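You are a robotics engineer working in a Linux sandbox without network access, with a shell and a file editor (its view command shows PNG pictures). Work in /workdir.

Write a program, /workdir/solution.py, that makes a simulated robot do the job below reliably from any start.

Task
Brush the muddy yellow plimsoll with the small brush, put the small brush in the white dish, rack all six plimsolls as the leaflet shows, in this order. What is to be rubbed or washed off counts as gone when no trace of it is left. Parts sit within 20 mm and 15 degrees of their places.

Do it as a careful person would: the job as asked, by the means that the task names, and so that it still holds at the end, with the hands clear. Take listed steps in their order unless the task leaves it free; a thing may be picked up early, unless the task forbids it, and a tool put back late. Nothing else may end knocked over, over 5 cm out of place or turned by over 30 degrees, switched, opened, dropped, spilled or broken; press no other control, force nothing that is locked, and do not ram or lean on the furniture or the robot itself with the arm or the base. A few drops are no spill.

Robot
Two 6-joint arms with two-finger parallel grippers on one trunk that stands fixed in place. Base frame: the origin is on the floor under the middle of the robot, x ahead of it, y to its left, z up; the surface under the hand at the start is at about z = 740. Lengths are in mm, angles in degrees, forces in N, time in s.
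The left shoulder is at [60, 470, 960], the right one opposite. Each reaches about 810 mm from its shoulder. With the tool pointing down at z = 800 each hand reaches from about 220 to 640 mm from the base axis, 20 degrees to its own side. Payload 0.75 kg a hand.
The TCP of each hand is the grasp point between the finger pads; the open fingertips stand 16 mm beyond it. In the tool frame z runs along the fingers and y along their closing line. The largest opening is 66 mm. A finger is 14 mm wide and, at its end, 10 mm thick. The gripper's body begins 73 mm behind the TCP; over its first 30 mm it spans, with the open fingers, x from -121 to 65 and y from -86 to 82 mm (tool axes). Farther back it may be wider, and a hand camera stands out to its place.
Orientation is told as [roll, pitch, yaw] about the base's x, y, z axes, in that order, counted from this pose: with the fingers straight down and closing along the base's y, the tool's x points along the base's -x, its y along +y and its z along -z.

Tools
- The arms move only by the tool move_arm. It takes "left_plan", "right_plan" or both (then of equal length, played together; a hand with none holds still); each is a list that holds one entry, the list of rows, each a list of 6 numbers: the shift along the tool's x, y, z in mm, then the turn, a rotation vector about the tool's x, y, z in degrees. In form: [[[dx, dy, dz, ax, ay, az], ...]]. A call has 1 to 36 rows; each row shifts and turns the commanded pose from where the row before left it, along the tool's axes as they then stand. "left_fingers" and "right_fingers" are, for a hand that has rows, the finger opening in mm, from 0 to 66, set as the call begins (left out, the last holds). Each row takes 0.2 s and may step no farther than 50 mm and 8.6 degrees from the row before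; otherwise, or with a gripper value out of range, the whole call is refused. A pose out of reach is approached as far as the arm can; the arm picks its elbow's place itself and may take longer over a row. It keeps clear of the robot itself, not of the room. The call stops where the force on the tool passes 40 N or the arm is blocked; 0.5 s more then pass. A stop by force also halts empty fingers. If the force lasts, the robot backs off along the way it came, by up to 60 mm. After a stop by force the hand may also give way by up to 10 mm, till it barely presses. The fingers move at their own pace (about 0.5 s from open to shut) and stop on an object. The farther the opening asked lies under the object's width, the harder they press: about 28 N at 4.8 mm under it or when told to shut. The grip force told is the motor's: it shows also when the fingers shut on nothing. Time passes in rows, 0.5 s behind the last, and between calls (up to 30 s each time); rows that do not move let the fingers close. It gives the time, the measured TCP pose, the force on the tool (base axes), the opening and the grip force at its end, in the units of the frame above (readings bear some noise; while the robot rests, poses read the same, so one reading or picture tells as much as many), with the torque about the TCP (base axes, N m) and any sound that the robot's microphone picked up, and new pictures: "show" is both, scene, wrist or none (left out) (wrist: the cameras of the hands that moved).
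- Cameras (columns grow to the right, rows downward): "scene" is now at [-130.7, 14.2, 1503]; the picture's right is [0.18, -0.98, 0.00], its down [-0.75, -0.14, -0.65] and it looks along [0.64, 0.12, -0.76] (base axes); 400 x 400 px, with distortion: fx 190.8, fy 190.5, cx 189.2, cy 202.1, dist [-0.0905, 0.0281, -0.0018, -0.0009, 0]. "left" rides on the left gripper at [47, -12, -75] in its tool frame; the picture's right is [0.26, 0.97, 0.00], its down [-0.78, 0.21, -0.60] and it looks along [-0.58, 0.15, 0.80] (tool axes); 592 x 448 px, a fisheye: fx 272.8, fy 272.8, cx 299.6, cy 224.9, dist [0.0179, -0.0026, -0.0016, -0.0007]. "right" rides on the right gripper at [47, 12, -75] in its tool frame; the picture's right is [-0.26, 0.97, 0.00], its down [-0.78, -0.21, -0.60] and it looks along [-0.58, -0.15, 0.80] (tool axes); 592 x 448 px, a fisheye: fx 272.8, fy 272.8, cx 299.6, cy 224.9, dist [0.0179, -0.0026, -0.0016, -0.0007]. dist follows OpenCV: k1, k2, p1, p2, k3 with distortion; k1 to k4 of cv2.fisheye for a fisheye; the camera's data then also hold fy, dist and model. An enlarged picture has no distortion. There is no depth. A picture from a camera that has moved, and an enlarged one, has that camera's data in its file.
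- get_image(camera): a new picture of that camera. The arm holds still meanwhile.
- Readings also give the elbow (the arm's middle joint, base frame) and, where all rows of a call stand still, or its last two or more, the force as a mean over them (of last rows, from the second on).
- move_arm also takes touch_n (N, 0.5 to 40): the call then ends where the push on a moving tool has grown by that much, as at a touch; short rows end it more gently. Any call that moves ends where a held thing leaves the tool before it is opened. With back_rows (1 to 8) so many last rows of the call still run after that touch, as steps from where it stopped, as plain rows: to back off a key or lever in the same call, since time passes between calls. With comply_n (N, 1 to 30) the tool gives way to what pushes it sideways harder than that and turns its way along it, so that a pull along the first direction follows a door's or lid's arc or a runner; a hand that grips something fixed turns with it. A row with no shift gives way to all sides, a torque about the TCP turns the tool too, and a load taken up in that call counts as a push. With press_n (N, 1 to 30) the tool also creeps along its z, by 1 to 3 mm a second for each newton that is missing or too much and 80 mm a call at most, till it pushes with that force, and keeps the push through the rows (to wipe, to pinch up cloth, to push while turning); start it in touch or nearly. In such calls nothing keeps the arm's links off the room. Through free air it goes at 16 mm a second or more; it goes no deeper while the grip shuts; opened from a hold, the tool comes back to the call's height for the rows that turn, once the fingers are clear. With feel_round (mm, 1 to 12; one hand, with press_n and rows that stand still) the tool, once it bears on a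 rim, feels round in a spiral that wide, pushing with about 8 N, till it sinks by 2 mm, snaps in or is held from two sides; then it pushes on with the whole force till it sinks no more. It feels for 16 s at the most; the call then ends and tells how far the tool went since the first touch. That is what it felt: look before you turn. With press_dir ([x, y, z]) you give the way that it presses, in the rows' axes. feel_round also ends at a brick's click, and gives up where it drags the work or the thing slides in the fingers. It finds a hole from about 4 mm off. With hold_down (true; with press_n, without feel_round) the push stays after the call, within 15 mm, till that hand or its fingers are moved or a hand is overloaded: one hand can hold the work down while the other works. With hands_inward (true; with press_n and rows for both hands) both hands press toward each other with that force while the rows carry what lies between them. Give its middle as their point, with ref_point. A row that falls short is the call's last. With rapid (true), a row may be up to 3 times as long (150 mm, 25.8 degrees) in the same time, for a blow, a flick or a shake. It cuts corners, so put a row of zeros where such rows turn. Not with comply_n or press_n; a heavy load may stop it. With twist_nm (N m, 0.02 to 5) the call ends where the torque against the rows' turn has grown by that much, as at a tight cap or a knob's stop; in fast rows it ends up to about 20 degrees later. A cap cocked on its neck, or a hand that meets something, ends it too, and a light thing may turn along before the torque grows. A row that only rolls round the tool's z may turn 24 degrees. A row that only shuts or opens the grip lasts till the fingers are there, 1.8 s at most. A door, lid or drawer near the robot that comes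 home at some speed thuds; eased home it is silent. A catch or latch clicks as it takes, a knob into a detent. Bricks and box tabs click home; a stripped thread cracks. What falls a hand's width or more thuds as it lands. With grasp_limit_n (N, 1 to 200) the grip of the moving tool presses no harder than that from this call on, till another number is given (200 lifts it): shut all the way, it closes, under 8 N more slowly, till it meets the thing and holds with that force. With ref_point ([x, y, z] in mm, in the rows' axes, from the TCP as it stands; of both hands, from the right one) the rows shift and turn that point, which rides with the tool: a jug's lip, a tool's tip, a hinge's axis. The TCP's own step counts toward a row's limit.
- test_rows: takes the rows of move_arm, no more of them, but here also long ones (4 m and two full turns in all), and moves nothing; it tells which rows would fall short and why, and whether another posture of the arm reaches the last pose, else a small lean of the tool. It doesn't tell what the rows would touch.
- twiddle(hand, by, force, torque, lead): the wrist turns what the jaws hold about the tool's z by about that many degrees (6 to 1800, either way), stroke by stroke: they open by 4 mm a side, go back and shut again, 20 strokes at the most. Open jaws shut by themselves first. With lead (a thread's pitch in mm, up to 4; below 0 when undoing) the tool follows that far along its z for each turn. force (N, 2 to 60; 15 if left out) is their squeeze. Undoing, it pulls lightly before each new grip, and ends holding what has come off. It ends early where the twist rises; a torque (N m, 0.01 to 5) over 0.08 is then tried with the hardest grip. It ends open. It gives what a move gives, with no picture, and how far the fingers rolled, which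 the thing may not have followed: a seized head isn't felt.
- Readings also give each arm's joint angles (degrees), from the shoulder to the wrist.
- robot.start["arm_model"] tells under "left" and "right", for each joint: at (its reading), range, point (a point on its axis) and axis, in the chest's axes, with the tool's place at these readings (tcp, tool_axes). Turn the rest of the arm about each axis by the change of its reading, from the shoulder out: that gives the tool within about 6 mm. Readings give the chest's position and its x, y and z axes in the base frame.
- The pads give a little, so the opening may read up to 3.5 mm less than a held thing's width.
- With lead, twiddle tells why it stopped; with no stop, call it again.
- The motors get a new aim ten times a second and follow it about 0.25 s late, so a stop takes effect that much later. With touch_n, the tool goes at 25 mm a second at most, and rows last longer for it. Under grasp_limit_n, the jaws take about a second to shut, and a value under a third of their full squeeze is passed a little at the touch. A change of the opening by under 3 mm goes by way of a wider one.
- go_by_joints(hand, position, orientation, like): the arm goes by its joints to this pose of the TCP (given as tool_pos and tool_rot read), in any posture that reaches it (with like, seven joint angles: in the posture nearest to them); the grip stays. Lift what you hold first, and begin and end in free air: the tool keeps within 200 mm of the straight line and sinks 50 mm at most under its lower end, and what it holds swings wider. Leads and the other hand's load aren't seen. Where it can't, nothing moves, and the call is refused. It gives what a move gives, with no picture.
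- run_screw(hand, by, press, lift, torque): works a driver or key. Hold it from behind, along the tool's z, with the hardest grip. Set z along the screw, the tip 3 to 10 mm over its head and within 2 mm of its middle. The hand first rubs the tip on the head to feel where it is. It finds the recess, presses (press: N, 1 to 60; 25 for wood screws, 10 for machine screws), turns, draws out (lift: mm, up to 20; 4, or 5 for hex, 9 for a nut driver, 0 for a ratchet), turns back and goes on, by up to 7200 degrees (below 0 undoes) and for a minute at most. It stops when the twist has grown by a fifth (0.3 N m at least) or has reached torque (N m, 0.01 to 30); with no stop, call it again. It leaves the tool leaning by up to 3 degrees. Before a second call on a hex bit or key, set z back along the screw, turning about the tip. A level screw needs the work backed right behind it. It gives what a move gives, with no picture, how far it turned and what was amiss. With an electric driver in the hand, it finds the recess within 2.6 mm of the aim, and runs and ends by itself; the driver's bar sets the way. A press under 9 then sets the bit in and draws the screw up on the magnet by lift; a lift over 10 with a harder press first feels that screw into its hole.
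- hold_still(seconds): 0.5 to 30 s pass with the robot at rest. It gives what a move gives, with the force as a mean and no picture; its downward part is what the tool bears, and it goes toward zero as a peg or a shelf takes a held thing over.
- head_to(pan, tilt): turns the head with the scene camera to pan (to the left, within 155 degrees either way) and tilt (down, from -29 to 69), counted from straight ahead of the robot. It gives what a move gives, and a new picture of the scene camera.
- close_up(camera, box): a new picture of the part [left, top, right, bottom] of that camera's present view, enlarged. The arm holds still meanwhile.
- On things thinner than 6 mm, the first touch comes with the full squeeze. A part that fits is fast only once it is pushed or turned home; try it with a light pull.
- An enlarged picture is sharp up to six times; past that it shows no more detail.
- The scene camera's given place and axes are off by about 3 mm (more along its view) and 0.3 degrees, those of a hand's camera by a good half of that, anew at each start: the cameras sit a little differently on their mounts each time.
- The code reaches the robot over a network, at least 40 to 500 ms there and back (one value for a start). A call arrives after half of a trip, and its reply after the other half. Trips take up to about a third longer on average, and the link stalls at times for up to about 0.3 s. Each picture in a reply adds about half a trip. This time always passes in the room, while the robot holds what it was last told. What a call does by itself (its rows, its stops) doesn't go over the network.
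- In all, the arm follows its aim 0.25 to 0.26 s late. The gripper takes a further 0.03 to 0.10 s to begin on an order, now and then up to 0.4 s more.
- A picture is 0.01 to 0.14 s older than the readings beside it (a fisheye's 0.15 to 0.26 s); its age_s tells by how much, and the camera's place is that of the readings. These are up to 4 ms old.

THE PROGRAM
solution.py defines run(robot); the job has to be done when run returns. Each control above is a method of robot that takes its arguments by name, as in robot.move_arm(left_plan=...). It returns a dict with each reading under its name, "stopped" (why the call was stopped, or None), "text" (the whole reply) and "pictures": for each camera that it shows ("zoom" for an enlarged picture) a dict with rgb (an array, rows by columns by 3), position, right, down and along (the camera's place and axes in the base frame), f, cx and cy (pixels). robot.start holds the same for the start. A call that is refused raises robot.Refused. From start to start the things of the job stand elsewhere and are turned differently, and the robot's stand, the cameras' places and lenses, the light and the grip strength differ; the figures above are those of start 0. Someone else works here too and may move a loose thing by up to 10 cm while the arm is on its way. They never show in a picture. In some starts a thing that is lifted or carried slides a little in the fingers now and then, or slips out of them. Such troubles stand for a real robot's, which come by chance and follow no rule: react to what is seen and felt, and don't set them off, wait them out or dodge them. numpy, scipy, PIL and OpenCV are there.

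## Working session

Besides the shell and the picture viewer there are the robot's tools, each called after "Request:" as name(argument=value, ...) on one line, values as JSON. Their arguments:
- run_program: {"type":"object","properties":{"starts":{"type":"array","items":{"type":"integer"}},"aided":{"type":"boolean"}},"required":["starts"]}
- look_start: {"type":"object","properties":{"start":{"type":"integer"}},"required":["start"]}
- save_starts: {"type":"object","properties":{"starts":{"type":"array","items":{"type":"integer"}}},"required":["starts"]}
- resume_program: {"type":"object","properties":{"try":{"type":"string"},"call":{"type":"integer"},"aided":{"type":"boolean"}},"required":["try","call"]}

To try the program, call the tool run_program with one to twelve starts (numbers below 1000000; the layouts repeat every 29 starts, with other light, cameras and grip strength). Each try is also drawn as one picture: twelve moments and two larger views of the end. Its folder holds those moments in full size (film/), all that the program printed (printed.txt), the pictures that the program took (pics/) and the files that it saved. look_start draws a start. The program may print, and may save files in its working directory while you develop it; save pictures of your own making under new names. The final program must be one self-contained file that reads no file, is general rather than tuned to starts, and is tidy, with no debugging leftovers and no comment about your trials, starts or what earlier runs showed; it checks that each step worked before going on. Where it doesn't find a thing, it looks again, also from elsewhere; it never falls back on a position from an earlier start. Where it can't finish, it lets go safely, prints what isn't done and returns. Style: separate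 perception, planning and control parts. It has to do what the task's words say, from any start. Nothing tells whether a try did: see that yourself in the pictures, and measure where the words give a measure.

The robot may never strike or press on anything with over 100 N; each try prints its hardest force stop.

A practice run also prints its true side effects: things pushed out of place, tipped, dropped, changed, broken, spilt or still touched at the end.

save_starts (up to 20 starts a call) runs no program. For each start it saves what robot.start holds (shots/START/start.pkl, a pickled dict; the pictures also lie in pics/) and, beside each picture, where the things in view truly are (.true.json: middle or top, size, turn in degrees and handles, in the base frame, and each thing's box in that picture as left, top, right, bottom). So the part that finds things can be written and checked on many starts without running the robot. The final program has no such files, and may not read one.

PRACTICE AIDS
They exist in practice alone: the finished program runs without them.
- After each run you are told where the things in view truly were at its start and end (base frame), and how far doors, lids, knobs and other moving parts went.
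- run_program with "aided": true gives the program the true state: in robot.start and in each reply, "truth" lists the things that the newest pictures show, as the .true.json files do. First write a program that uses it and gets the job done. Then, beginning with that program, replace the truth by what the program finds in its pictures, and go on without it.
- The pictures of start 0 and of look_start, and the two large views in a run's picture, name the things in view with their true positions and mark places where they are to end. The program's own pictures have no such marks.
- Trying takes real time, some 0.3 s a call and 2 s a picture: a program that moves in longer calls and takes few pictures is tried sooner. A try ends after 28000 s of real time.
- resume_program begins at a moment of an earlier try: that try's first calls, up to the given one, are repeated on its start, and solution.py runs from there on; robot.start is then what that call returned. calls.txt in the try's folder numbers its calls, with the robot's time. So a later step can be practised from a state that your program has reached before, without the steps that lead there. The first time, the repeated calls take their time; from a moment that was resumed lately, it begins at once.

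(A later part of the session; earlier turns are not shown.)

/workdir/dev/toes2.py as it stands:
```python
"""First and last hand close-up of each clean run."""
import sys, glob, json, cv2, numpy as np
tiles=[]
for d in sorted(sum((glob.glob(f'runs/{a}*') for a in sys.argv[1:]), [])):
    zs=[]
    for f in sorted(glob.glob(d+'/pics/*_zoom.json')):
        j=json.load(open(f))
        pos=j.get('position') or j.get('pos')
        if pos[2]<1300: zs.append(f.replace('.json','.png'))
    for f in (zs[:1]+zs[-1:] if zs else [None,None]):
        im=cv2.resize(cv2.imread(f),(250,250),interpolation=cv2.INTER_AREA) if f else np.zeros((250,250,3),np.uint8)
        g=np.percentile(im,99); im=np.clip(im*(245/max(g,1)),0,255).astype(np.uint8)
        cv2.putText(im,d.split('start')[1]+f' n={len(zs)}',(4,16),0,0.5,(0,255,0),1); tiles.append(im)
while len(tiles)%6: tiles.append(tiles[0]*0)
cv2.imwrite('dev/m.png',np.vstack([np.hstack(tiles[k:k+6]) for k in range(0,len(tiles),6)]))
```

Request:
run_program(starts=[157,158,159,160,161,162,163,164,165,166,167,168])

```text
start 157: the program ran to its end; ended at 782 s after 312 calls; force stops 0; side effects: none; picture: runs/048_start157/film.png
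truly, at the start (base frame, mm): small brush middle [550.0, -250.0, 756.0], turned -32.0 degrees; muddy yellow plimsoll middle [304.0, 24.0, 763.0], turned 179.0 degrees; dish top [535.0, -414.0, 744.0], turned -114.0 degrees; left red plimsoll middle [297.0, -265.0, 763.0], turned 1.0 degrees; right red plimsoll middle [300.0, 219.0, 763.0], turned -169.0 degrees; right yellow plimsoll middle [321.0, 119.0, 763.0], turned -169.0 degrees; left blue plimsoll middle [294.0, -85.0, 763.0], turned -169.0 degrees; right blue plimsoll middle [326.0, 424.0, 763.0], turned -24.0 degrees
truly, at the end (base frame, mm): small brush middle [534.0, -414.0, 760.0], turned -24.0 degrees; muddy yellow plimsoll middle [482.0, 88.0, 825.0], turned -1.0 degrees; dish top [535.0, -414.0, 744.0], turned -114.0 degrees; left red plimsoll middle [481.0, 251.0, 825.0], turned -2.0 degrees; right red plimsoll middle [485.0, 179.0, 825.0], turned 0.0 degrees; right yellow plimsoll middle [482.0, 13.0, 825.0], turned 0.0 degrees; left blue plimsoll middle [484.0, -78.0, 825.0], turned 0.0 degrees; right blue plimsoll middle [485.0, -151.0, 825.0], turned 0.0 degrees
The job is done.

start 158: the program ran to its end; ended at 566 s after 222 calls; force stops 0; side effects: none; picture: runs/048_start158/film.png
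truly, at the start (base frame, mm): small brush middle [518.0, -106.0, 756.0], turned -15.0 degrees; muddy yellow plimsoll middle [380.0, 138.0, 763.0], turned -169.0 degrees; dish top [405.0, -246.0, 744.0], turned -114.0 degrees; left red plimsoll middle [353.0, -99.0, 763.0], turned -6.0 degrees; right red plimsoll middle [361.0, 397.0, 763.0], turned 173.0 degrees; right yellow plimsoll middle [358.0, 261.0, 763.0], turned -160.0 degrees; left blue plimsoll middle [376.0, 38.0, 763.0], turned -172.0 degrees; right blue plimsoll middle [477.0, 563.0, 763.0], turned 3.0 degrees; white dish middle [405.0, -246.0, 748.0], turned -114.0 degrees
truly, at the end (base frame, mm): small brush middle [405.0, -246.0, 760.0], turned 156.0 degrees; muddy yellow plimsoll middle [535.0, 238.0, 825.0], turned 0.0 degrees; dish top [405.0, -246.0, 744.0], turned -114.0 degrees; left red plimsoll middle [533.0, 402.0, 825.0], turned -1.0 degrees; right red plimsoll middle [535.0, 330.0, 825.0], turned 0.0 degrees; right yellow plimsoll middle [535.0, 164.0, 825.0], turned 0.0 degrees; left blue plimsoll middle [532.0, 73.0, 825.0], turned 0.0 degrees; right blue plimsoll middle [532.0, -2.0, 825.0], turned 0.0 degrees
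trouble: the left hand can't reach that far
The job is done.

start 159: the program ran to its end; ended at 666 s after 243 calls; force stops 0; side effects: none; picture: runs/048_start159/film.png
truly, at the start (base frame, mm): small brush middle [580.0, -142.0, 756.0], turned 1.0 degrees; muddy yellow plimsoll middle [371.0, 149.0, 763.0], turned -153.0 degrees; dish top [625.0, -245.0, 744.0], turned -81.0 degrees; left red plimsoll middle [341.0, -76.0, 763.0], turned 8.0 degrees; right red plimsoll middle [344.0, 387.0, 763.0], turned -171.0 degrees; right yellow plimsoll middle [374.0, 278.0, 763.0], turned -160.0 degrees; left blue plimsoll middle [342.0, 13.0, 763.0], turned -175.0 degrees; right blue plimsoll middle [380.0, 564.0, 763.0], turned 22.0 degrees; white dish middle [625.0, -245.0, 748.0], turned -81.0 degrees
truly, at the end (base frame, mm): small brush middle [628.0, -246.0, 760.0], turned 8.0 degrees; muddy yellow plimsoll middle [534.0, 237.0, 825.0], turned 0.0 degrees; dish top [625.0, -245.0, 744.0], turned -81.0 degrees; left red plimsoll middle [533.0, 399.0, 825.0], turned -2.0 degrees; right red plimsoll middle [534.0, 328.0, 825.0], turned 0.0 degrees; right yellow plimsoll middle [533.0, 166.0, 825.0], turned 1.0 degrees; left blue plimsoll middle [532.0, 73.0, 825.0], turned 0.0 degrees; right blue plimsoll middle [531.0, 2.0, 825.0], turned 1.0 degrees
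trouble: the left red plimsoll has slid in the right hand
The job is done.

start 160: the program ran to its end; ended at 750 s after 282 calls; force stops 0; side effects: none; picture: runs/048_start160/film.png
truly, at the start (base frame, mm): small brush middle [597.0, -163.0, 756.0], turned 3.0 degrees; muddy yellow plimsoll middle [326.0, 132.0, 763.0], turned 179.0 degrees; dish top [534.0, -265.0, 744.0], turned -98.0 degrees; left red plimsoll middle [287.0, -185.0, 763.0], turned 8.0 degrees; right red plimsoll middle [301.0, 358.0, 763.0], turned -165.0 degrees; right yellow plimsoll middle [297.0, 236.0, 763.0], turned -180.0 degrees; left blue plimsoll middle [293.0, -93.0, 763.0], turned 172.0 degrees; right blue plimsoll middle [411.0, 530.0, 763.0], turned -6.0 degrees; white dish middle [534.0, -265.0, 748.0], turned -98.0 degrees; plimsoll leaflet middle [686.0, 126.0, 873.0], turned -79.0 degrees
truly, at the end (base frame, mm): small brush middle [533.0, -263.0, 760.0], turned 172.0 degrees; muddy yellow plimsoll middle [482.0, 186.0, 825.0], turned 0.0 degrees; dish top [534.0, -265.0, 744.0], turned -98.0 degrees; left red plimsoll middle [482.0, 351.0, 825.0], turned 1.0 degrees; right red plimsoll middle [485.0, 279.0, 825.0], turned 0.0 degrees; right yellow plimsoll middle [482.0, 114.0, 825.0], turned -1.0 degrees; left blue plimsoll middle [483.0, 21.0, 825.0], turned 0.0 degrees; right blue plimsoll middle [486.0, -50.0, 825.0], turned 0.0 degrees
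The job is done.

start 161: the program ran to its end; ended at 697 s after 265 calls; force stops 0; side effects: none; picture: runs/048_start161/film.png
truly, at the start (base frame, mm): small brush middle [563.0, -96.0, 756.0], turned 10.0 degrees; muddy yellow plimsoll middle [376.0, 164.0, 763.0], turned 179.0 degrees; dish top [544.0, -246.0, 744.0], turned -125.0 degrees; left red plimsoll middle [339.0, -105.0, 763.0], turned -3.0 degrees; right red plimsoll middle [378.0, 424.0, 763.0], turned 180.0 degrees; right yellow plimsoll middle [338.0, 268.0, 763.0], turned -151.0 degrees; left blue plimsoll middle [333.0, 36.0, 763.0], turned 156.0 degrees; right blue plimsoll middle [452.0, 575.0, 763.0], turned 21.0 degrees; white dish middle [544.0, -246.0, 748.0], turned -125.0 degrees; plimsoll leaflet middle [765.0, 70.0, 873.0], turned -88.0 degrees
truly, at the end (base frame, mm): small brush middle [543.0, -245.0, 760.0], turned -36.0 degrees; muddy yellow plimsoll middle [535.0, 237.0, 825.0], turned 0.0 degrees; dish top [544.0, -246.0, 744.0], turned -125.0 degrees; left red plimsoll middle [533.0, 404.0, 825.0], turned 1.0 degrees; right red plimsoll middle [535.0, 331.0, 825.0], turned 0.0 degrees; right yellow plimsoll middle [533.0, 163.0, 825.0], turned 0.0 degrees; left blue plimsoll middle [533.0, 72.0, 825.0], turned 0.0 degrees; right blue plimsoll middle [531.0, 1.0, 825.0], turned 0.0 degrees
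trouble: the right hand can't reach that far
The job is done.

start 162: the program ran to its end; ended at 685 s after 255 calls; force stops 0; side effects: none; picture: runs/048_start162/film.png
truly, at the start (base frame, mm): small brush middle [597.0, -100.0, 756.0], turned 13.0 degrees; muddy yellow plimsoll middle [379.0, 151.0, 763.0], turned -173.0 degrees; dish top [573.0, -258.0, 744.0], turned -72.0 degrees; left red plimsoll middle [346.0, -134.0, 763.0], turned 7.0 degrees; right red plimsoll middle [327.0, 408.0, 763.0], turned -178.0 degrees; right yellow plimsoll middle [335.0, 267.0, 763.0], turned -160.0 degrees; left blue plimsoll middle [354.0, -8.0, 763.0], turned -164.0 degrees; right blue plimsoll middle [388.0, 495.0, 763.0], turned 2.0 degrees; white dish middle [573.0, -258.0, 748.0], turned -72.0 degrees
truly, at the end (base frame, mm): small brush middle [572.0, -259.0, 760.0], turned 17.0 degrees; muddy yellow plimsoll middle [535.0, 237.0, 825.0], turned 0.0 degrees; dish top [573.0, -258.0, 744.0], turned -72.0 degrees; left red plimsoll middle [533.0, 401.0, 825.0], turned 1.0 degrees; right red plimsoll middle [535.0, 330.0, 825.0], turned 0.0 degrees; right yellow plimsoll middle [533.0, 163.0, 825.0], turned 0.0 degrees; left blue plimsoll middle [534.0, 73.0, 825.0], turned 0.0 degrees; right blue plimsoll middle [535.0, -1.0, 825.0], turned 0.0 degrees
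The job is done.

start 163: the program ran to its end; ended at 979 s after 332 calls; force stops 0; side effects: none; picture: runs/048_start163/film.png
truly, at the start (base frame, mm): small brush middle [489.0, -101.0, 756.0], turned -17.0 degrees; muddy yellow plimsoll middle [383.0, 143.0, 763.0], turned 151.0 degrees; dish top [578.0, -228.0, 744.0], turned -108.0 degrees; left red plimsoll middle [334.0, -98.0, 763.0], turned 23.0 degrees; right red plimsoll middle [340.0, 363.0, 763.0], turned -171.0 degrees; right yellow plimsoll middle [354.0, 269.0, 763.0], turned -170.0 degrees; left blue plimsoll middle [356.0, 9.0, 763.0], turned 179.0 degrees; right blue plimsoll middle [369.0, 472.0, 763.0], turned 12.0 degrees
truly, at the end (base frame, mm): small brush middle [576.0, -227.0, 760.0], turned 162.0 degrees; muddy yellow plimsoll middle [534.0, 236.0, 825.0], turned 0.0 degrees; dish top [578.0, -228.0, 744.0], turned -108.0 degrees; left red plimsoll middle [533.0, 401.0, 825.0], turned -1.0 degrees; right red plimsoll middle [533.0, 330.0, 825.0], turned 0.0 degrees; right yellow plimsoll middle [533.0, 164.0, 825.0], turned 0.0 degrees; left blue plimsoll middle [533.0, 71.0, 825.0], turned 1.0 degrees; right blue plimsoll middle [534.0, -3.0, 825.0], turned 0.0 degrees
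trouble: not where it was: the left yellow plimsoll
trouble: the left arm stopped: stopped in row 18 (left hand): the held thing left the tool; the commanded pose is now the measured one
the left yellow plimsoll has slipped out of the left hand
trouble: the left arm stopped: stopped in row 10 (left hand): the held thing left the tool; the commanded pose is now the measured one
the left yellow plimsoll has slipped out of the left hand
The job is done.

start 164: the program ran to its end; ended at 842 s after 297 calls; force stops 0; side effects: none; picture: runs/048_start164/film.png
truly, at the start (base frame, mm): small brush middle [566.0, -162.0, 756.0], turned -13.0 degrees; muddy yellow plimsoll middle [314.0, 109.0, 763.0], turned 173.0 degrees; dish top [412.0, -303.0, 744.0], turned -119.0 degrees; left red plimsoll middle [322.0, -155.0, 763.0], turned -14.0 degrees; right red plimsoll middle [290.0, 321.0, 763.0], turned 178.0 degrees; right yellow plimsoll middle [283.0, 197.0, 763.0], turned -177.0 degrees; left blue plimsoll middle [301.0, -8.0, 763.0], turned -165.0 degrees; right blue plimsoll middle [303.0, 506.0, 763.0], turned 28.0 degrees; white dish middle [412.0, -303.0, 748.0], turned -119.0 degrees; plimsoll leaflet middle [716.0, 116.0, 873.0], turned -97.0 degrees
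truly, at the end (base frame, mm): small brush middle [411.0, -304.0, 760.0], turned 150.0 degrees; muddy yellow plimsoll middle [484.0, 188.0, 825.0], turned 0.0 degrees; dish top [412.0, -303.0, 744.0], turned -119.0 degrees; left red plimsoll middle [483.0, 352.0, 825.0], turned 0.0 degrees; right red plimsoll middle [485.0, 277.0, 825.0], turned 1.0 degrees; right yellow plimsoll middle [485.0, 113.0, 825.0], turned 0.0 degrees; left blue plimsoll middle [481.0, 22.0, 825.0], turned 0.0 degrees; right blue plimsoll middle [484.0, -53.0, 825.0], turned 1.0 degrees
trouble: not where it was: the brush
trouble: not where it was: the left yellow plimsoll
The job is done.

start 165: the program ran to its end; ended at 789 s after 285 calls; force stops 0; side effects: none; picture: runs/048_start165/film.png
truly, at the start (base frame, mm): small brush middle [603.0, -97.0, 756.0], turned -4.0 degrees; muddy yellow plimsoll middle [334.0, 157.0, 763.0], turned 175.0 degrees; dish top [553.0, -259.0, 744.0], turned -103.0 degrees; left red plimsoll middle [341.0, -159.0, 763.0], turned -26.0 degrees; right red plimsoll middle [357.0, 366.0, 763.0], turned -176.0 degrees; right yellow plimsoll middle [366.0, 262.0, 763.0], turned -178.0 degrees; left blue plimsoll middle [378.0, 55.0, 763.0], turned 160.0 degrees; right blue plimsoll middle [365.0, 545.0, 763.0], turned 26.0 degrees; plimsoll leaflet middle [797.0, 202.0, 873.0], turned -93.0 degrees
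truly, at the end (base frame, mm): small brush middle [551.0, -260.0, 760.0], turned -14.0 degrees; muddy yellow plimsoll middle [532.0, 236.0, 825.0], turned 0.0 degrees; dish top [553.0, -259.0, 744.0], turned -103.0 degrees; left red plimsoll middle [532.0, 400.0, 825.0], turned -2.0 degrees; right red plimsoll middle [533.0, 327.0, 825.0], turned 0.0 degrees; right yellow plimsoll middle [533.0, 164.0, 825.0], turned 0.0 degrees; left blue plimsoll middle [534.0, 72.0, 825.0], turned 0.0 degrees; right blue plimsoll middle [533.0, -2.0, 825.0], turned 0.0 degrees
The job is done.

start 166: the program ran to its end; ended at 610 s after 247 calls; force stops 0; side effects: none; picture: runs/048_start166/film.png
truly, at the start (base frame, mm): small brush middle [577.0, -160.0, 756.0], turned -12.0 degrees; muddy yellow plimsoll middle [355.0, 162.0, 763.0], turned 180.0 degrees; dish top [528.0, -261.0, 744.0], turned -84.0 degrees; left red plimsoll middle [337.0, -122.0, 763.0], turned -10.0 degrees; right red plimsoll middle [354.0, 367.0, 763.0], turned 178.0 degrees; right yellow plimsoll middle [380.0, 267.0, 763.0], turned -163.0 degrees; left blue plimsoll middle [342.0, 54.0, 763.0], turned -160.0 degrees; right blue plimsoll middle [413.0, 528.0, 763.0], turned -15.0 degrees; white dish middle [528.0, -261.0, 748.0], turned -84.0 degrees
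truly, at the end (base frame, mm): small brush middle [526.0, -261.0, 760.0], turned 6.0 degrees; muddy yellow plimsoll middle [533.0, 237.0, 825.0], turned 0.0 degrees; dish top [528.0, -261.0, 744.0], turned -84.0 degrees; left red plimsoll middle [532.0, 401.0, 825.0], turned 0.0 degrees; right red plimsoll middle [535.0, 329.0, 825.0], turned 0.0 degrees; right yellow plimsoll middle [534.0, 164.0, 825.0], turned 0.0 degrees; left blue plimsoll middle [531.0, 70.0, 825.0], turned 0.0 degrees; right blue plimsoll middle [536.0, -5.0, 825.0], turned -2.0 degrees
The job is done.

start 167: the program ran to its end; ended at 887 s after 337 calls; force stops 0; side effects: none; picture: runs/048_start167/film.png
truly, at the start (base frame, mm): small brush middle [583.0, -119.0, 756.0], turned 20.0 degrees; muddy yellow plimsoll middle [347.0, 159.0, 763.0], turned -180.0 degrees; dish top [527.0, -259.0, 744.0], turned -114.0 degrees; left red plimsoll middle [344.0, -135.0, 763.0], turned -11.0 degrees; right red plimsoll middle [350.0, 419.0, 763.0], turned -169.0 degrees; right yellow plimsoll middle [344.0, 276.0, 763.0], turned -147.0 degrees; left blue plimsoll middle [378.0, 2.0, 763.0], turned -171.0 degrees; right blue plimsoll middle [376.0, 562.0, 763.0], turned 13.0 degrees; white dish middle [527.0, -259.0, 748.0], turned -114.0 degrees
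truly, at the end (base frame, mm): small brush middle [529.0, -259.0, 760.0], turned -24.0 degrees; muddy yellow plimsoll middle [533.0, 237.0, 825.0], turned 0.0 degrees; dish top [527.0, -259.0, 744.0], turned -114.0 degrees; left red plimsoll middle [534.0, 402.0, 825.0], turned 0.0 degrees; right red plimsoll middle [535.0, 327.0, 825.0], turned 0.0 degrees; right yellow plimsoll middle [532.0, 163.0, 825.0], turned 0.0 degrees; left blue plimsoll middle [529.0, 73.0, 825.0], turned 0.0 degrees; right blue plimsoll middle [531.0, -2.0, 825.0], turned 0.0 degrees
trouble: the right arm stopped: stopped in row 11 (right hand): the held thing left the tool; the commanded pose is now the measured one
the brush has slipped out of the right hand
trouble: the left blue plimsoll has slid in the left hand
The job is done.

start 168: the program ran to its end; ended at 687 s after 257 calls; force stops 0; side effects: none; picture: runs/048_start168/film.png
truly, at the start (base frame, mm): small brush middle [538.0, -258.0, 756.0], turned 14.0 degrees; muddy yellow plimsoll middle [309.0, -46.0, 763.0], turned -178.0 degrees; dish top [462.0, -396.0, 744.0], turned -102.0 degrees; left red plimsoll middle [310.0, -251.0, 763.0], turned 11.0 degrees; right red plimsoll middle [288.0, 229.0, 763.0], turned -157.0 degrees; right yellow plimsoll middle [328.0, 89.0, 763.0], turned -173.0 degrees; left blue plimsoll middle [294.0, -160.0, 763.0], turned -180.0 degrees; right blue plimsoll middle [410.0, 386.0, 763.0], turned -11.0 degrees; white dish middle [462.0, -396.0, 748.0], turned -102.0 degrees; plimsoll leaflet middle [751.0, 59.0, 873.0], turned -94.0 degrees
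truly, at the end (base frame, mm): small brush middle [462.0, -395.0, 760.0], turned 168.0 degrees; muddy yellow plimsoll middle [483.0, 87.0, 825.0], turned 0.0 degrees; dish top [462.0, -396.0, 744.0], turned -102.0 degrees; left red plimsoll middle [484.0, 252.0, 825.0], turned 0.0 degrees; right red plimsoll middle [487.0, 181.0, 825.0], turned 0.0 degrees; right yellow plimsoll middle [484.0, 12.0, 825.0], turned -1.0 degrees; left blue plimsoll middle [484.0, -80.0, 825.0], turned 0.0 degrees; right blue plimsoll middle [484.0, -154.0, 825.0], turned 0.0 degrees; white dish middle [462.0, -396.0, 748.0], turned -102.0 degrees
The job is done.
```

```bash
cd /workdir && python3 dev/toes2.py 048
```

```text
(no output)
```

View /workdir/dev/m.png

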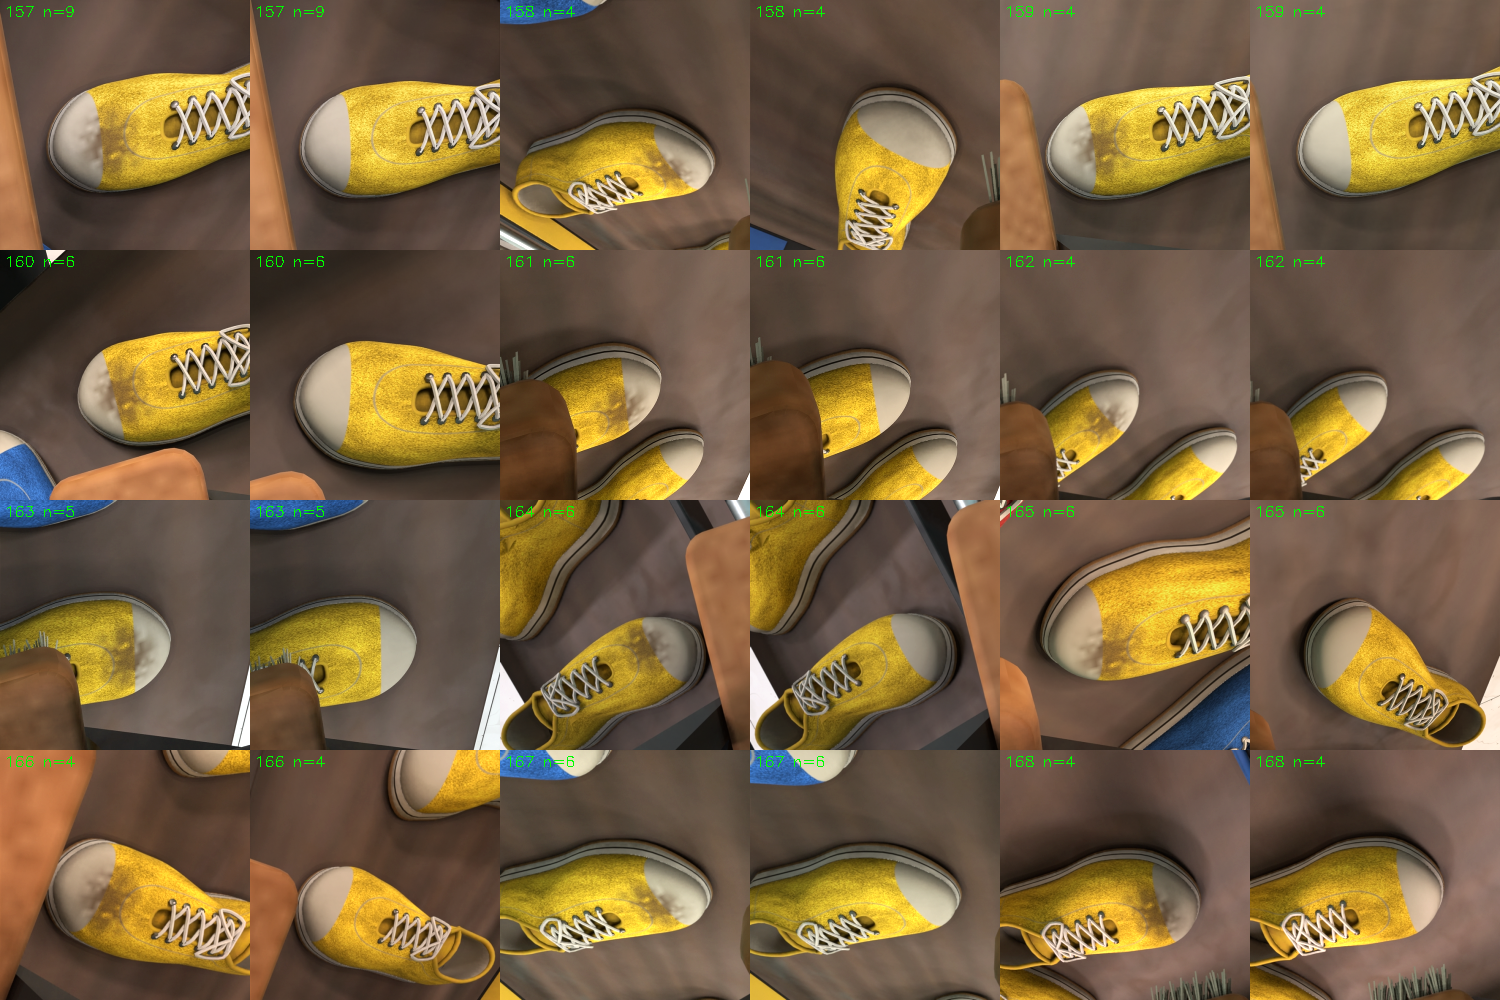

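Request:
run_program(starts=[169,170,171,172,173,174,175,176,177,178,179,180])

```text
start 169: the program ran to its end; ended at 564 s after 204 calls; force stops 0; side effects: none; picture: runs/049_start169/film.png
truly, at the start (base frame, mm): small brush middle [555.0, -108.0, 756.0], turned -15.0 degrees; muddy yellow plimsoll middle [369.0, 109.0, 763.0], turned -180.0 degrees; dish top [622.0, -227.0, 744.0], turned -104.0 degrees; left red plimsoll middle [373.0, -75.0, 763.0], turned 0.0 degrees; right red plimsoll middle [350.0, 382.0, 763.0], turned -160.0 degrees; right yellow plimsoll middle [364.0, 227.0, 763.0], turned -168.0 degrees; left blue plimsoll middle [352.0, 21.0, 763.0], turned -169.0 degrees; right blue plimsoll middle [377.0, 525.0, 763.0], turned -27.0 degrees; white dish middle [622.0, -227.0, 748.0], turned -104.0 degrees
truly, at the end (base frame, mm): small brush middle [621.0, -225.0, 760.0], turned -15.0 degrees; muddy yellow plimsoll middle [532.0, 239.0, 825.0], turned 0.0 degrees; dish top [622.0, -227.0, 744.0], turned -104.0 degrees; left red plimsoll middle [534.0, 403.0, 825.0], turned 0.0 degrees; right red plimsoll middle [536.0, 332.0, 825.0], turned 0.0 degrees; right yellow plimsoll middle [536.0, 166.0, 825.0], turned 0.0 degrees; left blue plimsoll middle [534.0, 74.0, 825.0], turned 1.0 degrees; right blue plimsoll middle [534.0, 1.0, 825.0], turned 0.0 degrees
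trouble: the left hand can't reach that far
The job is done.

start 170: the program ran to its end; ended at 787 s after 312 calls; force stops 0; side effects: none; picture: runs/049_start170/film.png
truly, at the start (base frame, mm): small brush middle [496.0, -136.0, 756.0], turned -15.0 degrees; muddy yellow plimsoll middle [320.0, 102.0, 763.0], turned 158.0 degrees; dish top [492.0, -280.0, 744.0], turned -72.0 degrees; left red plimsoll middle [312.0, -162.0, 763.0], turned -12.0 degrees; right red plimsoll middle [284.0, 325.0, 763.0], turned -161.0 degrees; right yellow plimsoll middle [286.0, 210.0, 763.0], turned -174.0 degrees; left blue plimsoll middle [327.0, -4.0, 763.0], turned 172.0 degrees; right blue plimsoll middle [322.0, 467.0, 763.0], turned 16.0 degrees; white dish middle [492.0, -280.0, 748.0], turned -72.0 degrees; plimsoll leaflet middle [672.0, 50.0, 873.0], turned -89.0 degrees
truly, at the end (base frame, mm): small brush middle [490.0, -281.0, 760.0], turned -163.0 degrees; muddy yellow plimsoll middle [484.0, 186.0, 825.0], turned 0.0 degrees; dish top [492.0, -280.0, 744.0], turned -72.0 degrees; left red plimsoll middle [483.0, 352.0, 825.0], turned 0.0 degrees; right red plimsoll middle [484.0, 278.0, 825.0], turned 0.0 degrees; right yellow plimsoll middle [483.0, 115.0, 825.0], turned 1.0 degrees; left blue plimsoll middle [487.0, 20.0, 825.0], turned 0.0 degrees; right blue plimsoll middle [481.0, -51.0, 825.0], turned 0.0 degrees
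The job is done.

start 171: the program ran to its end; ended at 736 s after 287 calls; force stops 0; side effects: none; picture: runs/049_start171/film.png
truly, at the start (base frame, mm): small brush middle [527.0, -133.0, 756.0], turned -39.0 degrees; muddy yellow plimsoll middle [351.0, 128.0, 763.0], turned 169.0 degrees; dish top [468.0, -257.0, 744.0], turned -81.0 degrees; left red plimsoll middle [343.0, -152.0, 763.0], turned 1.0 degrees; right red plimsoll middle [376.0, 367.0, 763.0], turned -174.0 degrees; right yellow plimsoll middle [352.0, 253.0, 763.0], turned 176.0 degrees; left blue plimsoll middle [339.0, -18.0, 763.0], turned 162.0 degrees; right blue plimsoll middle [406.0, 529.0, 763.0], turned -6.0 degrees; white dish middle [468.0, -257.0, 748.0], turned -81.0 degrees
truly, at the end (base frame, mm): small brush middle [468.0, -257.0, 760.0], turned 8.0 degrees; muddy yellow plimsoll middle [534.0, 237.0, 825.0], turned 0.0 degrees; dish top [468.0, -257.0, 744.0], turned -81.0 degrees; left red plimsoll middle [535.0, 401.0, 825.0], turned 0.0 degrees; right red plimsoll middle [533.0, 330.0, 825.0], turned 0.0 degrees; right yellow plimsoll middle [534.0, 165.0, 825.0], turned 0.0 degrees; left blue plimsoll middle [535.0, 70.0, 825.0], turned -1.0 degrees; right blue plimsoll middle [533.0, -2.0, 825.0], turned 0.0 degrees
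The job is done.

start 172: the program ran to its end; ended at 690 s after 283 calls; force stops 0; side effects: none; picture: runs/049_start172/film.png
truly, at the start (base frame, mm): small brush middle [503.0, -110.0, 756.0], turned 12.0 degrees; muddy yellow plimsoll middle [377.0, 122.0, 763.0], turned 164.0 degrees; dish top [569.0, -264.0, 744.0], turned -65.0 degrees; left red plimsoll middle [334.0, -144.0, 763.0], turned 15.0 degrees; right red plimsoll middle [338.0, 432.0, 763.0], turned 179.0 degrees; right yellow plimsoll middle [358.0, 265.0, 763.0], turned -169.0 degrees; left blue plimsoll middle [341.0, -15.0, 763.0], turned -166.0 degrees; right blue plimsoll middle [440.0, 552.0, 763.0], turned -5.0 degrees; white dish middle [569.0, -264.0, 748.0], turned -65.0 degrees
truly, at the end (base frame, mm): small brush middle [570.0, -264.0, 760.0], turned -156.0 degrees; muddy yellow plimsoll middle [537.0, 236.0, 825.0], turned -1.0 degrees; dish top [569.0, -264.0, 744.0], turned -65.0 degrees; left red plimsoll middle [533.0, 400.0, 825.0], turned -1.0 degrees; right red plimsoll middle [535.0, 327.0, 825.0], turned 0.0 degrees; right yellow plimsoll middle [536.0, 164.0, 825.0], turned 1.0 degrees; left blue plimsoll middle [532.0, 71.0, 825.0], turned 0.0 degrees; right blue plimsoll middle [534.0, 0.0, 825.0], turned 2.0 degrees
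trouble: the right hand can't reach that far
The job is done.

start 173: the program ran to its end; ended at 744 s after 277 calls; force stops 0; side effects: none; picture: runs/049_start173/film.png
truly, at the start (base frame, mm): small brush middle [529.0, -108.0, 756.0], turned 1.0 degrees; muddy yellow plimsoll middle [337.0, 113.0, 763.0], turned 175.0 degrees; dish top [549.0, -263.0, 744.0], turned -95.0 degrees; left red plimsoll middle [348.0, -116.0, 763.0], turned 23.0 degrees; right red plimsoll middle [335.0, 423.0, 763.0], turned -178.0 degrees; right yellow plimsoll middle [335.0, 209.0, 763.0], turned -175.0 degrees; left blue plimsoll middle [372.0, 18.0, 763.0], turned -173.0 degrees; right blue plimsoll middle [478.0, 502.0, 763.0], turned 0.0 degrees
truly, at the end (base frame, mm): small brush middle [547.0, -262.0, 760.0], turned -5.0 degrees; muddy yellow plimsoll middle [534.0, 237.0, 825.0], turned 0.0 degrees; dish top [549.0, -263.0, 744.0], turned -95.0 degrees; left red plimsoll middle [533.0, 402.0, 825.0], turned 0.0 degrees; right red plimsoll middle [532.0, 328.0, 825.0], turned 0.0 degrees; right yellow plimsoll middle [536.0, 165.0, 825.0], turned -1.0 degrees; left blue plimsoll middle [534.0, 71.0, 825.0], turned 1.0 degrees; right blue plimsoll middle [534.0, 0.0, 825.0], turned 0.0 degrees
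trouble: the left hand can't reach that far
The job is done.

start 174: the program ran to its end; ended at 731 s after 261 calls; force stops 0; side effects: none; picture: runs/049_start174/film.png
truly, at the start (base frame, mm): small brush middle [523.0, -98.0, 756.0], turned 12.0 degrees; muddy yellow plimsoll middle [358.0, 151.0, 763.0], turned -169.0 degrees; dish top [439.0, -258.0, 744.0], turned -53.0 degrees; left red plimsoll middle [359.0, -121.0, 763.0], turned 8.0 degrees; right red plimsoll middle [359.0, 399.0, 763.0], turned -173.0 degrees; right yellow plimsoll middle [365.0, 254.0, 763.0], turned 171.0 degrees; left blue plimsoll middle [334.0, 25.0, 763.0], turned 171.0 degrees; right blue plimsoll middle [394.0, 552.0, 763.0], turned 3.0 degrees; white dish middle [439.0, -258.0, 748.0], turned -53.0 degrees; plimsoll leaflet middle [781.0, 137.0, 873.0], turned -97.0 degrees
truly, at the end (base frame, mm): small brush middle [444.0, -255.0, 760.0], turned -145.0 degrees; muddy yellow plimsoll middle [535.0, 239.0, 825.0], turned 0.0 degrees; dish top [439.0, -258.0, 744.0], turned -53.0 degrees; left red plimsoll middle [534.0, 403.0, 825.0], turned 0.0 degrees; right red plimsoll middle [536.0, 329.0, 825.0], turned 0.0 degrees; right yellow plimsoll middle [533.0, 164.0, 825.0], turned 0.0 degrees; left blue plimsoll middle [533.0, 72.0, 825.0], turned 1.0 degrees; right blue plimsoll middle [532.0, 1.0, 825.0], turned 0.0 degrees
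trouble: not where it was: the left red plimsoll
The job is done.

start 175: the program ran to its end; ended at 770 s after 306 calls; force stops 0; side effects: none; picture: runs/049_start175/film.png
truly, at the start (base frame, mm): small brush middle [530.0, -119.0, 756.0], turned -16.0 degrees; muddy yellow plimsoll middle [363.0, 146.0, 763.0], turned -177.0 degrees; dish top [504.0, -239.0, 744.0], turned -76.0 degrees; left red plimsoll middle [369.0, -89.0, 763.0], turned 22.0 degrees; right red plimsoll middle [367.0, 394.0, 763.0], turned -165.0 degrees; right yellow plimsoll middle [364.0, 270.0, 763.0], turned -148.0 degrees; left blue plimsoll middle [358.0, 42.0, 763.0], turned -177.0 degrees; right blue plimsoll middle [384.0, 559.0, 763.0], turned 31.0 degrees; white dish middle [504.0, -239.0, 748.0], turned -76.0 degrees
truly, at the end (base frame, mm): small brush middle [505.0, -240.0, 760.0], turned -167.0 degrees; muddy yellow plimsoll middle [534.0, 237.0, 825.0], turned 0.0 degrees; dish top [504.0, -239.0, 744.0], turned -76.0 degrees; left red plimsoll middle [534.0, 403.0, 825.0], turned 0.0 degrees; right red plimsoll middle [535.0, 330.0, 825.0], turned 1.0 degrees; right yellow plimsoll middle [533.0, 164.0, 825.0], turned 0.0 degrees; left blue plimsoll middle [533.0, 72.0, 825.0], turned 0.0 degrees; right blue plimsoll middle [530.0, 5.0, 825.0], turned 3.0 degrees
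trouble: the left red plimsoll has slid in the left hand
trouble: not where it was: the right yellow plimsoll
The job is done.

start 176: the program ran to its end; ended at 717 s after 282 calls; force stops 0; side effects: none; picture: runs/049_start176/film.png
truly, at the start (base frame, mm): small brush middle [503.0, -131.0, 756.0], turned 0.0 degrees; muddy yellow plimsoll middle [348.0, 166.0, 763.0], turned 173.0 degrees; dish top [427.0, -253.0, 744.0], turned -89.0 degrees; left red plimsoll middle [342.0, -143.0, 763.0], turned -10.0 degrees; right red plimsoll middle [360.0, 397.0, 763.0], turned 179.0 degrees; right yellow plimsoll middle [360.0, 252.0, 763.0], turned 178.0 degrees; left blue plimsoll middle [337.0, 22.0, 763.0], turned 174.0 degrees; right blue plimsoll middle [437.0, 589.0, 763.0], turned 24.0 degrees; white dish middle [427.0, -253.0, 748.0], turned -89.0 degrees
truly, at the end (base frame, mm): small brush middle [427.0, -253.0, 760.0], turned 0.0 degrees; muddy yellow plimsoll middle [535.0, 237.0, 825.0], turned 0.0 degrees; dish top [427.0, -253.0, 744.0], turned -90.0 degrees; left red plimsoll middle [533.0, 402.0, 825.0], turned 0.0 degrees; right red plimsoll middle [534.0, 329.0, 825.0], turned 0.0 degrees; right yellow plimsoll middle [533.0, 164.0, 825.0], turned 0.0 degrees; left blue plimsoll middle [531.0, 71.0, 825.0], turned 0.0 degrees; right blue plimsoll middle [530.0, 1.0, 825.0], turned 0.0 degrees
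trouble: the right arm stopped: stopped in row 11 (right hand): the held thing left the tool; the commanded pose is now the measured one
the right blue plimsoll has slipped out of the right hand
The job is done.

start 177: the program ran to its end; ended at 902 s after 325 calls; force stops 0; side effects: none; picture: runs/049_start177/film.png
truly, at the start (base frame, mm): small brush middle [483.0, 56.0, 756.0], turned 13.0 degrees; muddy yellow plimsoll middle [305.0, 187.0, 763.0], turned -178.0 degrees; dish top [535.0, -214.0, 744.0], turned -93.0 degrees; left red plimsoll middle [300.0, -115.0, 763.0], turned 8.0 degrees; right red plimsoll middle [299.0, 451.0, 763.0], turned 165.0 degrees; right yellow plimsoll middle [277.0, 281.0, 763.0], turned -171.0 degrees; left blue plimsoll middle [307.0, 32.0, 763.0], turned -170.0 degrees; right blue plimsoll middle [319.0, 598.0, 763.0], turned 12.0 degrees; white dish middle [535.0, -214.0, 748.0], turned -93.0 degrees
truly, at the end (base frame, mm): small brush middle [535.0, -215.0, 760.0], turned -3.0 degrees; muddy yellow plimsoll middle [486.0, 288.0, 825.0], turned -1.0 degrees; dish top [535.0, -214.0, 744.0], turned -93.0 degrees; left red plimsoll middle [484.0, 452.0, 825.0], turned 0.0 degrees; right red plimsoll middle [485.0, 379.0, 825.0], turned 0.0 degrees; right yellow plimsoll middle [484.0, 213.0, 825.0], turned 0.0 degrees; left blue plimsoll middle [485.0, 123.0, 825.0], turned 0.0 degrees; right blue plimsoll middle [482.0, 48.0, 825.0], turned 0.0 degrees
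trouble: not where it was: the left yellow plimsoll
The job is done.

start 178: the program ran to its end; ended at 489 s after 180 calls; force stops 0; side effects: none; picture: runs/049_start178/film.png
truly, at the start (base frame, mm): small brush middle [484.0, -105.0, 756.0], turned -25.0 degrees; muddy yellow plimsoll middle [345.0, 183.0, 763.0], turned 177.0 degrees; dish top [570.0, -251.0, 744.0], turned -109.0 degrees; left red plimsoll middle [334.0, -66.0, 763.0], turned 0.0 degrees; right red plimsoll middle [364.0, 389.0, 763.0], turned 162.0 degrees; right yellow plimsoll middle [338.0, 263.0, 763.0], turned -178.0 degrees; left blue plimsoll middle [327.0, 63.0, 763.0], turned 172.0 degrees; right blue plimsoll middle [391.0, 551.0, 763.0], turned -37.0 degrees; white dish middle [570.0, -251.0, 748.0], turned -109.0 degrees
truly, at the end (base frame, mm): small brush middle [311.0, 18.0, 756.0], turned 157.0 degrees; muddy yellow plimsoll middle [362.0, 173.0, 763.0], turned -162.0 degrees; dish top [570.0, -251.0, 744.0], turned -109.0 degrees; left red plimsoll middle [334.0, -66.0, 763.0], turned 0.0 degrees; right red plimsoll middle [364.0, 389.0, 763.0], turned 162.0 degrees; right yellow plimsoll middle [338.0, 263.0, 763.0], turned -178.0 degrees; left blue plimsoll middle [340.0, 92.0, 763.0], turned 177.0 degrees; right blue plimsoll middle [391.0, 551.0, 763.0], turned -37.0 degrees
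trouble: not where it was: the left yellow plimsoll
trouble: not where it was: the brush
trouble: no way was found to move the brush
trouble: no way was found to move the brush
trouble: no way was found to move the brush
trouble: no way was found to move the brush
Not done: brush the muddy plimsoll; put the brush in the dish; rack the red plimsolls; rack the yellow plimsolls; rack the blue plimsolls; see that all is in its place

start 179: the program ran to its end; ended at 701 s after 240 calls; force stops 0; side effects: none; picture: runs/049_start179/film.png
truly, at the start (base frame, mm): small brush middle [487.0, -112.0, 756.0], turned -8.0 degrees; muddy yellow plimsoll middle [376.0, 149.0, 763.0], turned 178.0 degrees; dish top [574.0, -268.0, 744.0], turned -69.0 degrees; left red plimsoll middle [336.0, -80.0, 763.0], turned 13.0 degrees; right red plimsoll middle [367.0, 401.0, 763.0], turned -176.0 degrees; right yellow plimsoll middle [493.0, 248.0, 763.0], turned 173.0 degrees; left blue plimsoll middle [368.0, 40.0, 763.0], turned 167.0 degrees; right blue plimsoll middle [401.0, 539.0, 763.0], turned 22.0 degrees; white dish middle [574.0, -268.0, 748.0], turned -69.0 degrees
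truly, at the end (base frame, mm): small brush middle [489.0, -135.0, 756.0], turned 4.0 degrees; muddy yellow plimsoll middle [376.0, 149.0, 763.0], turned 178.0 degrees; dish top [574.0, -268.0, 744.0], turned -69.0 degrees; left red plimsoll middle [336.0, -80.0, 763.0], turned 13.0 degrees; right red plimsoll middle [302.0, 403.0, 763.0], turned 90.0 degrees; right yellow plimsoll middle [582.0, 523.0, 763.0], turned -156.0 degrees; left blue plimsoll middle [368.0, 40.0, 763.0], turned 167.0 degrees; right blue plimsoll middle [401.0, 539.0, 763.0], turned 22.0 degrees
trouble: no way was found to move the brush
trouble: no way was found to move the brush
trouble: no way was found to move the brush
trouble: no way was found to move the brush
Not done: brush the muddy plimsoll; put the brush in the dish; rack the red plimsolls; rack the yellow plimsolls; rack the blue plimsolls; see that all is in its place

start 180: the program ran to its end; ended at 648 s after 241 calls; force stops 0; side effects: none; picture: runs/049_start180/film.png
truly, at the start (base frame, mm): small brush middle [540.0, -41.0, 756.0], turned -10.0 degrees; muddy yellow plimsoll middle [313.0, 158.0, 763.0], turned 174.0 degrees; dish top [453.0, -207.0, 744.0], turned -84.0 degrees; left red plimsoll middle [299.0, -55.0, 763.0], turned 2.0 degrees; right red plimsoll middle [309.0, 436.0, 763.0], turned 164.0 degrees; right yellow plimsoll middle [312.0, 323.0, 763.0], turned -165.0 degrees; left blue plimsoll middle [287.0, 47.0, 763.0], turned 172.0 degrees; right blue plimsoll middle [359.0, 606.0, 763.0], turned 27.0 degrees; white dish middle [453.0, -207.0, 748.0], turned -84.0 degrees; plimsoll leaflet middle [745.0, 291.0, 873.0], turned -92.0 degrees
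truly, at the end (base frame, mm): small brush middle [454.0, -207.0, 760.0], turned -174.0 degrees; muddy yellow plimsoll middle [484.0, 287.0, 825.0], turned 0.0 degrees; dish top [453.0, -207.0, 744.0], turned -84.0 degrees; left red plimsoll middle [484.0, 451.0, 825.0], turned 0.0 degrees; right red plimsoll middle [485.0, 379.0, 825.0], turned 0.0 degrees; right yellow plimsoll middle [484.0, 213.0, 825.0], turned -1.0 degrees; left blue plimsoll middle [484.0, 122.0, 825.0], turned -1.0 degrees; right blue plimsoll middle [483.0, 49.0, 825.0], turned 1.0 degrees
trouble: not where it was: the brush
The job is done.
```

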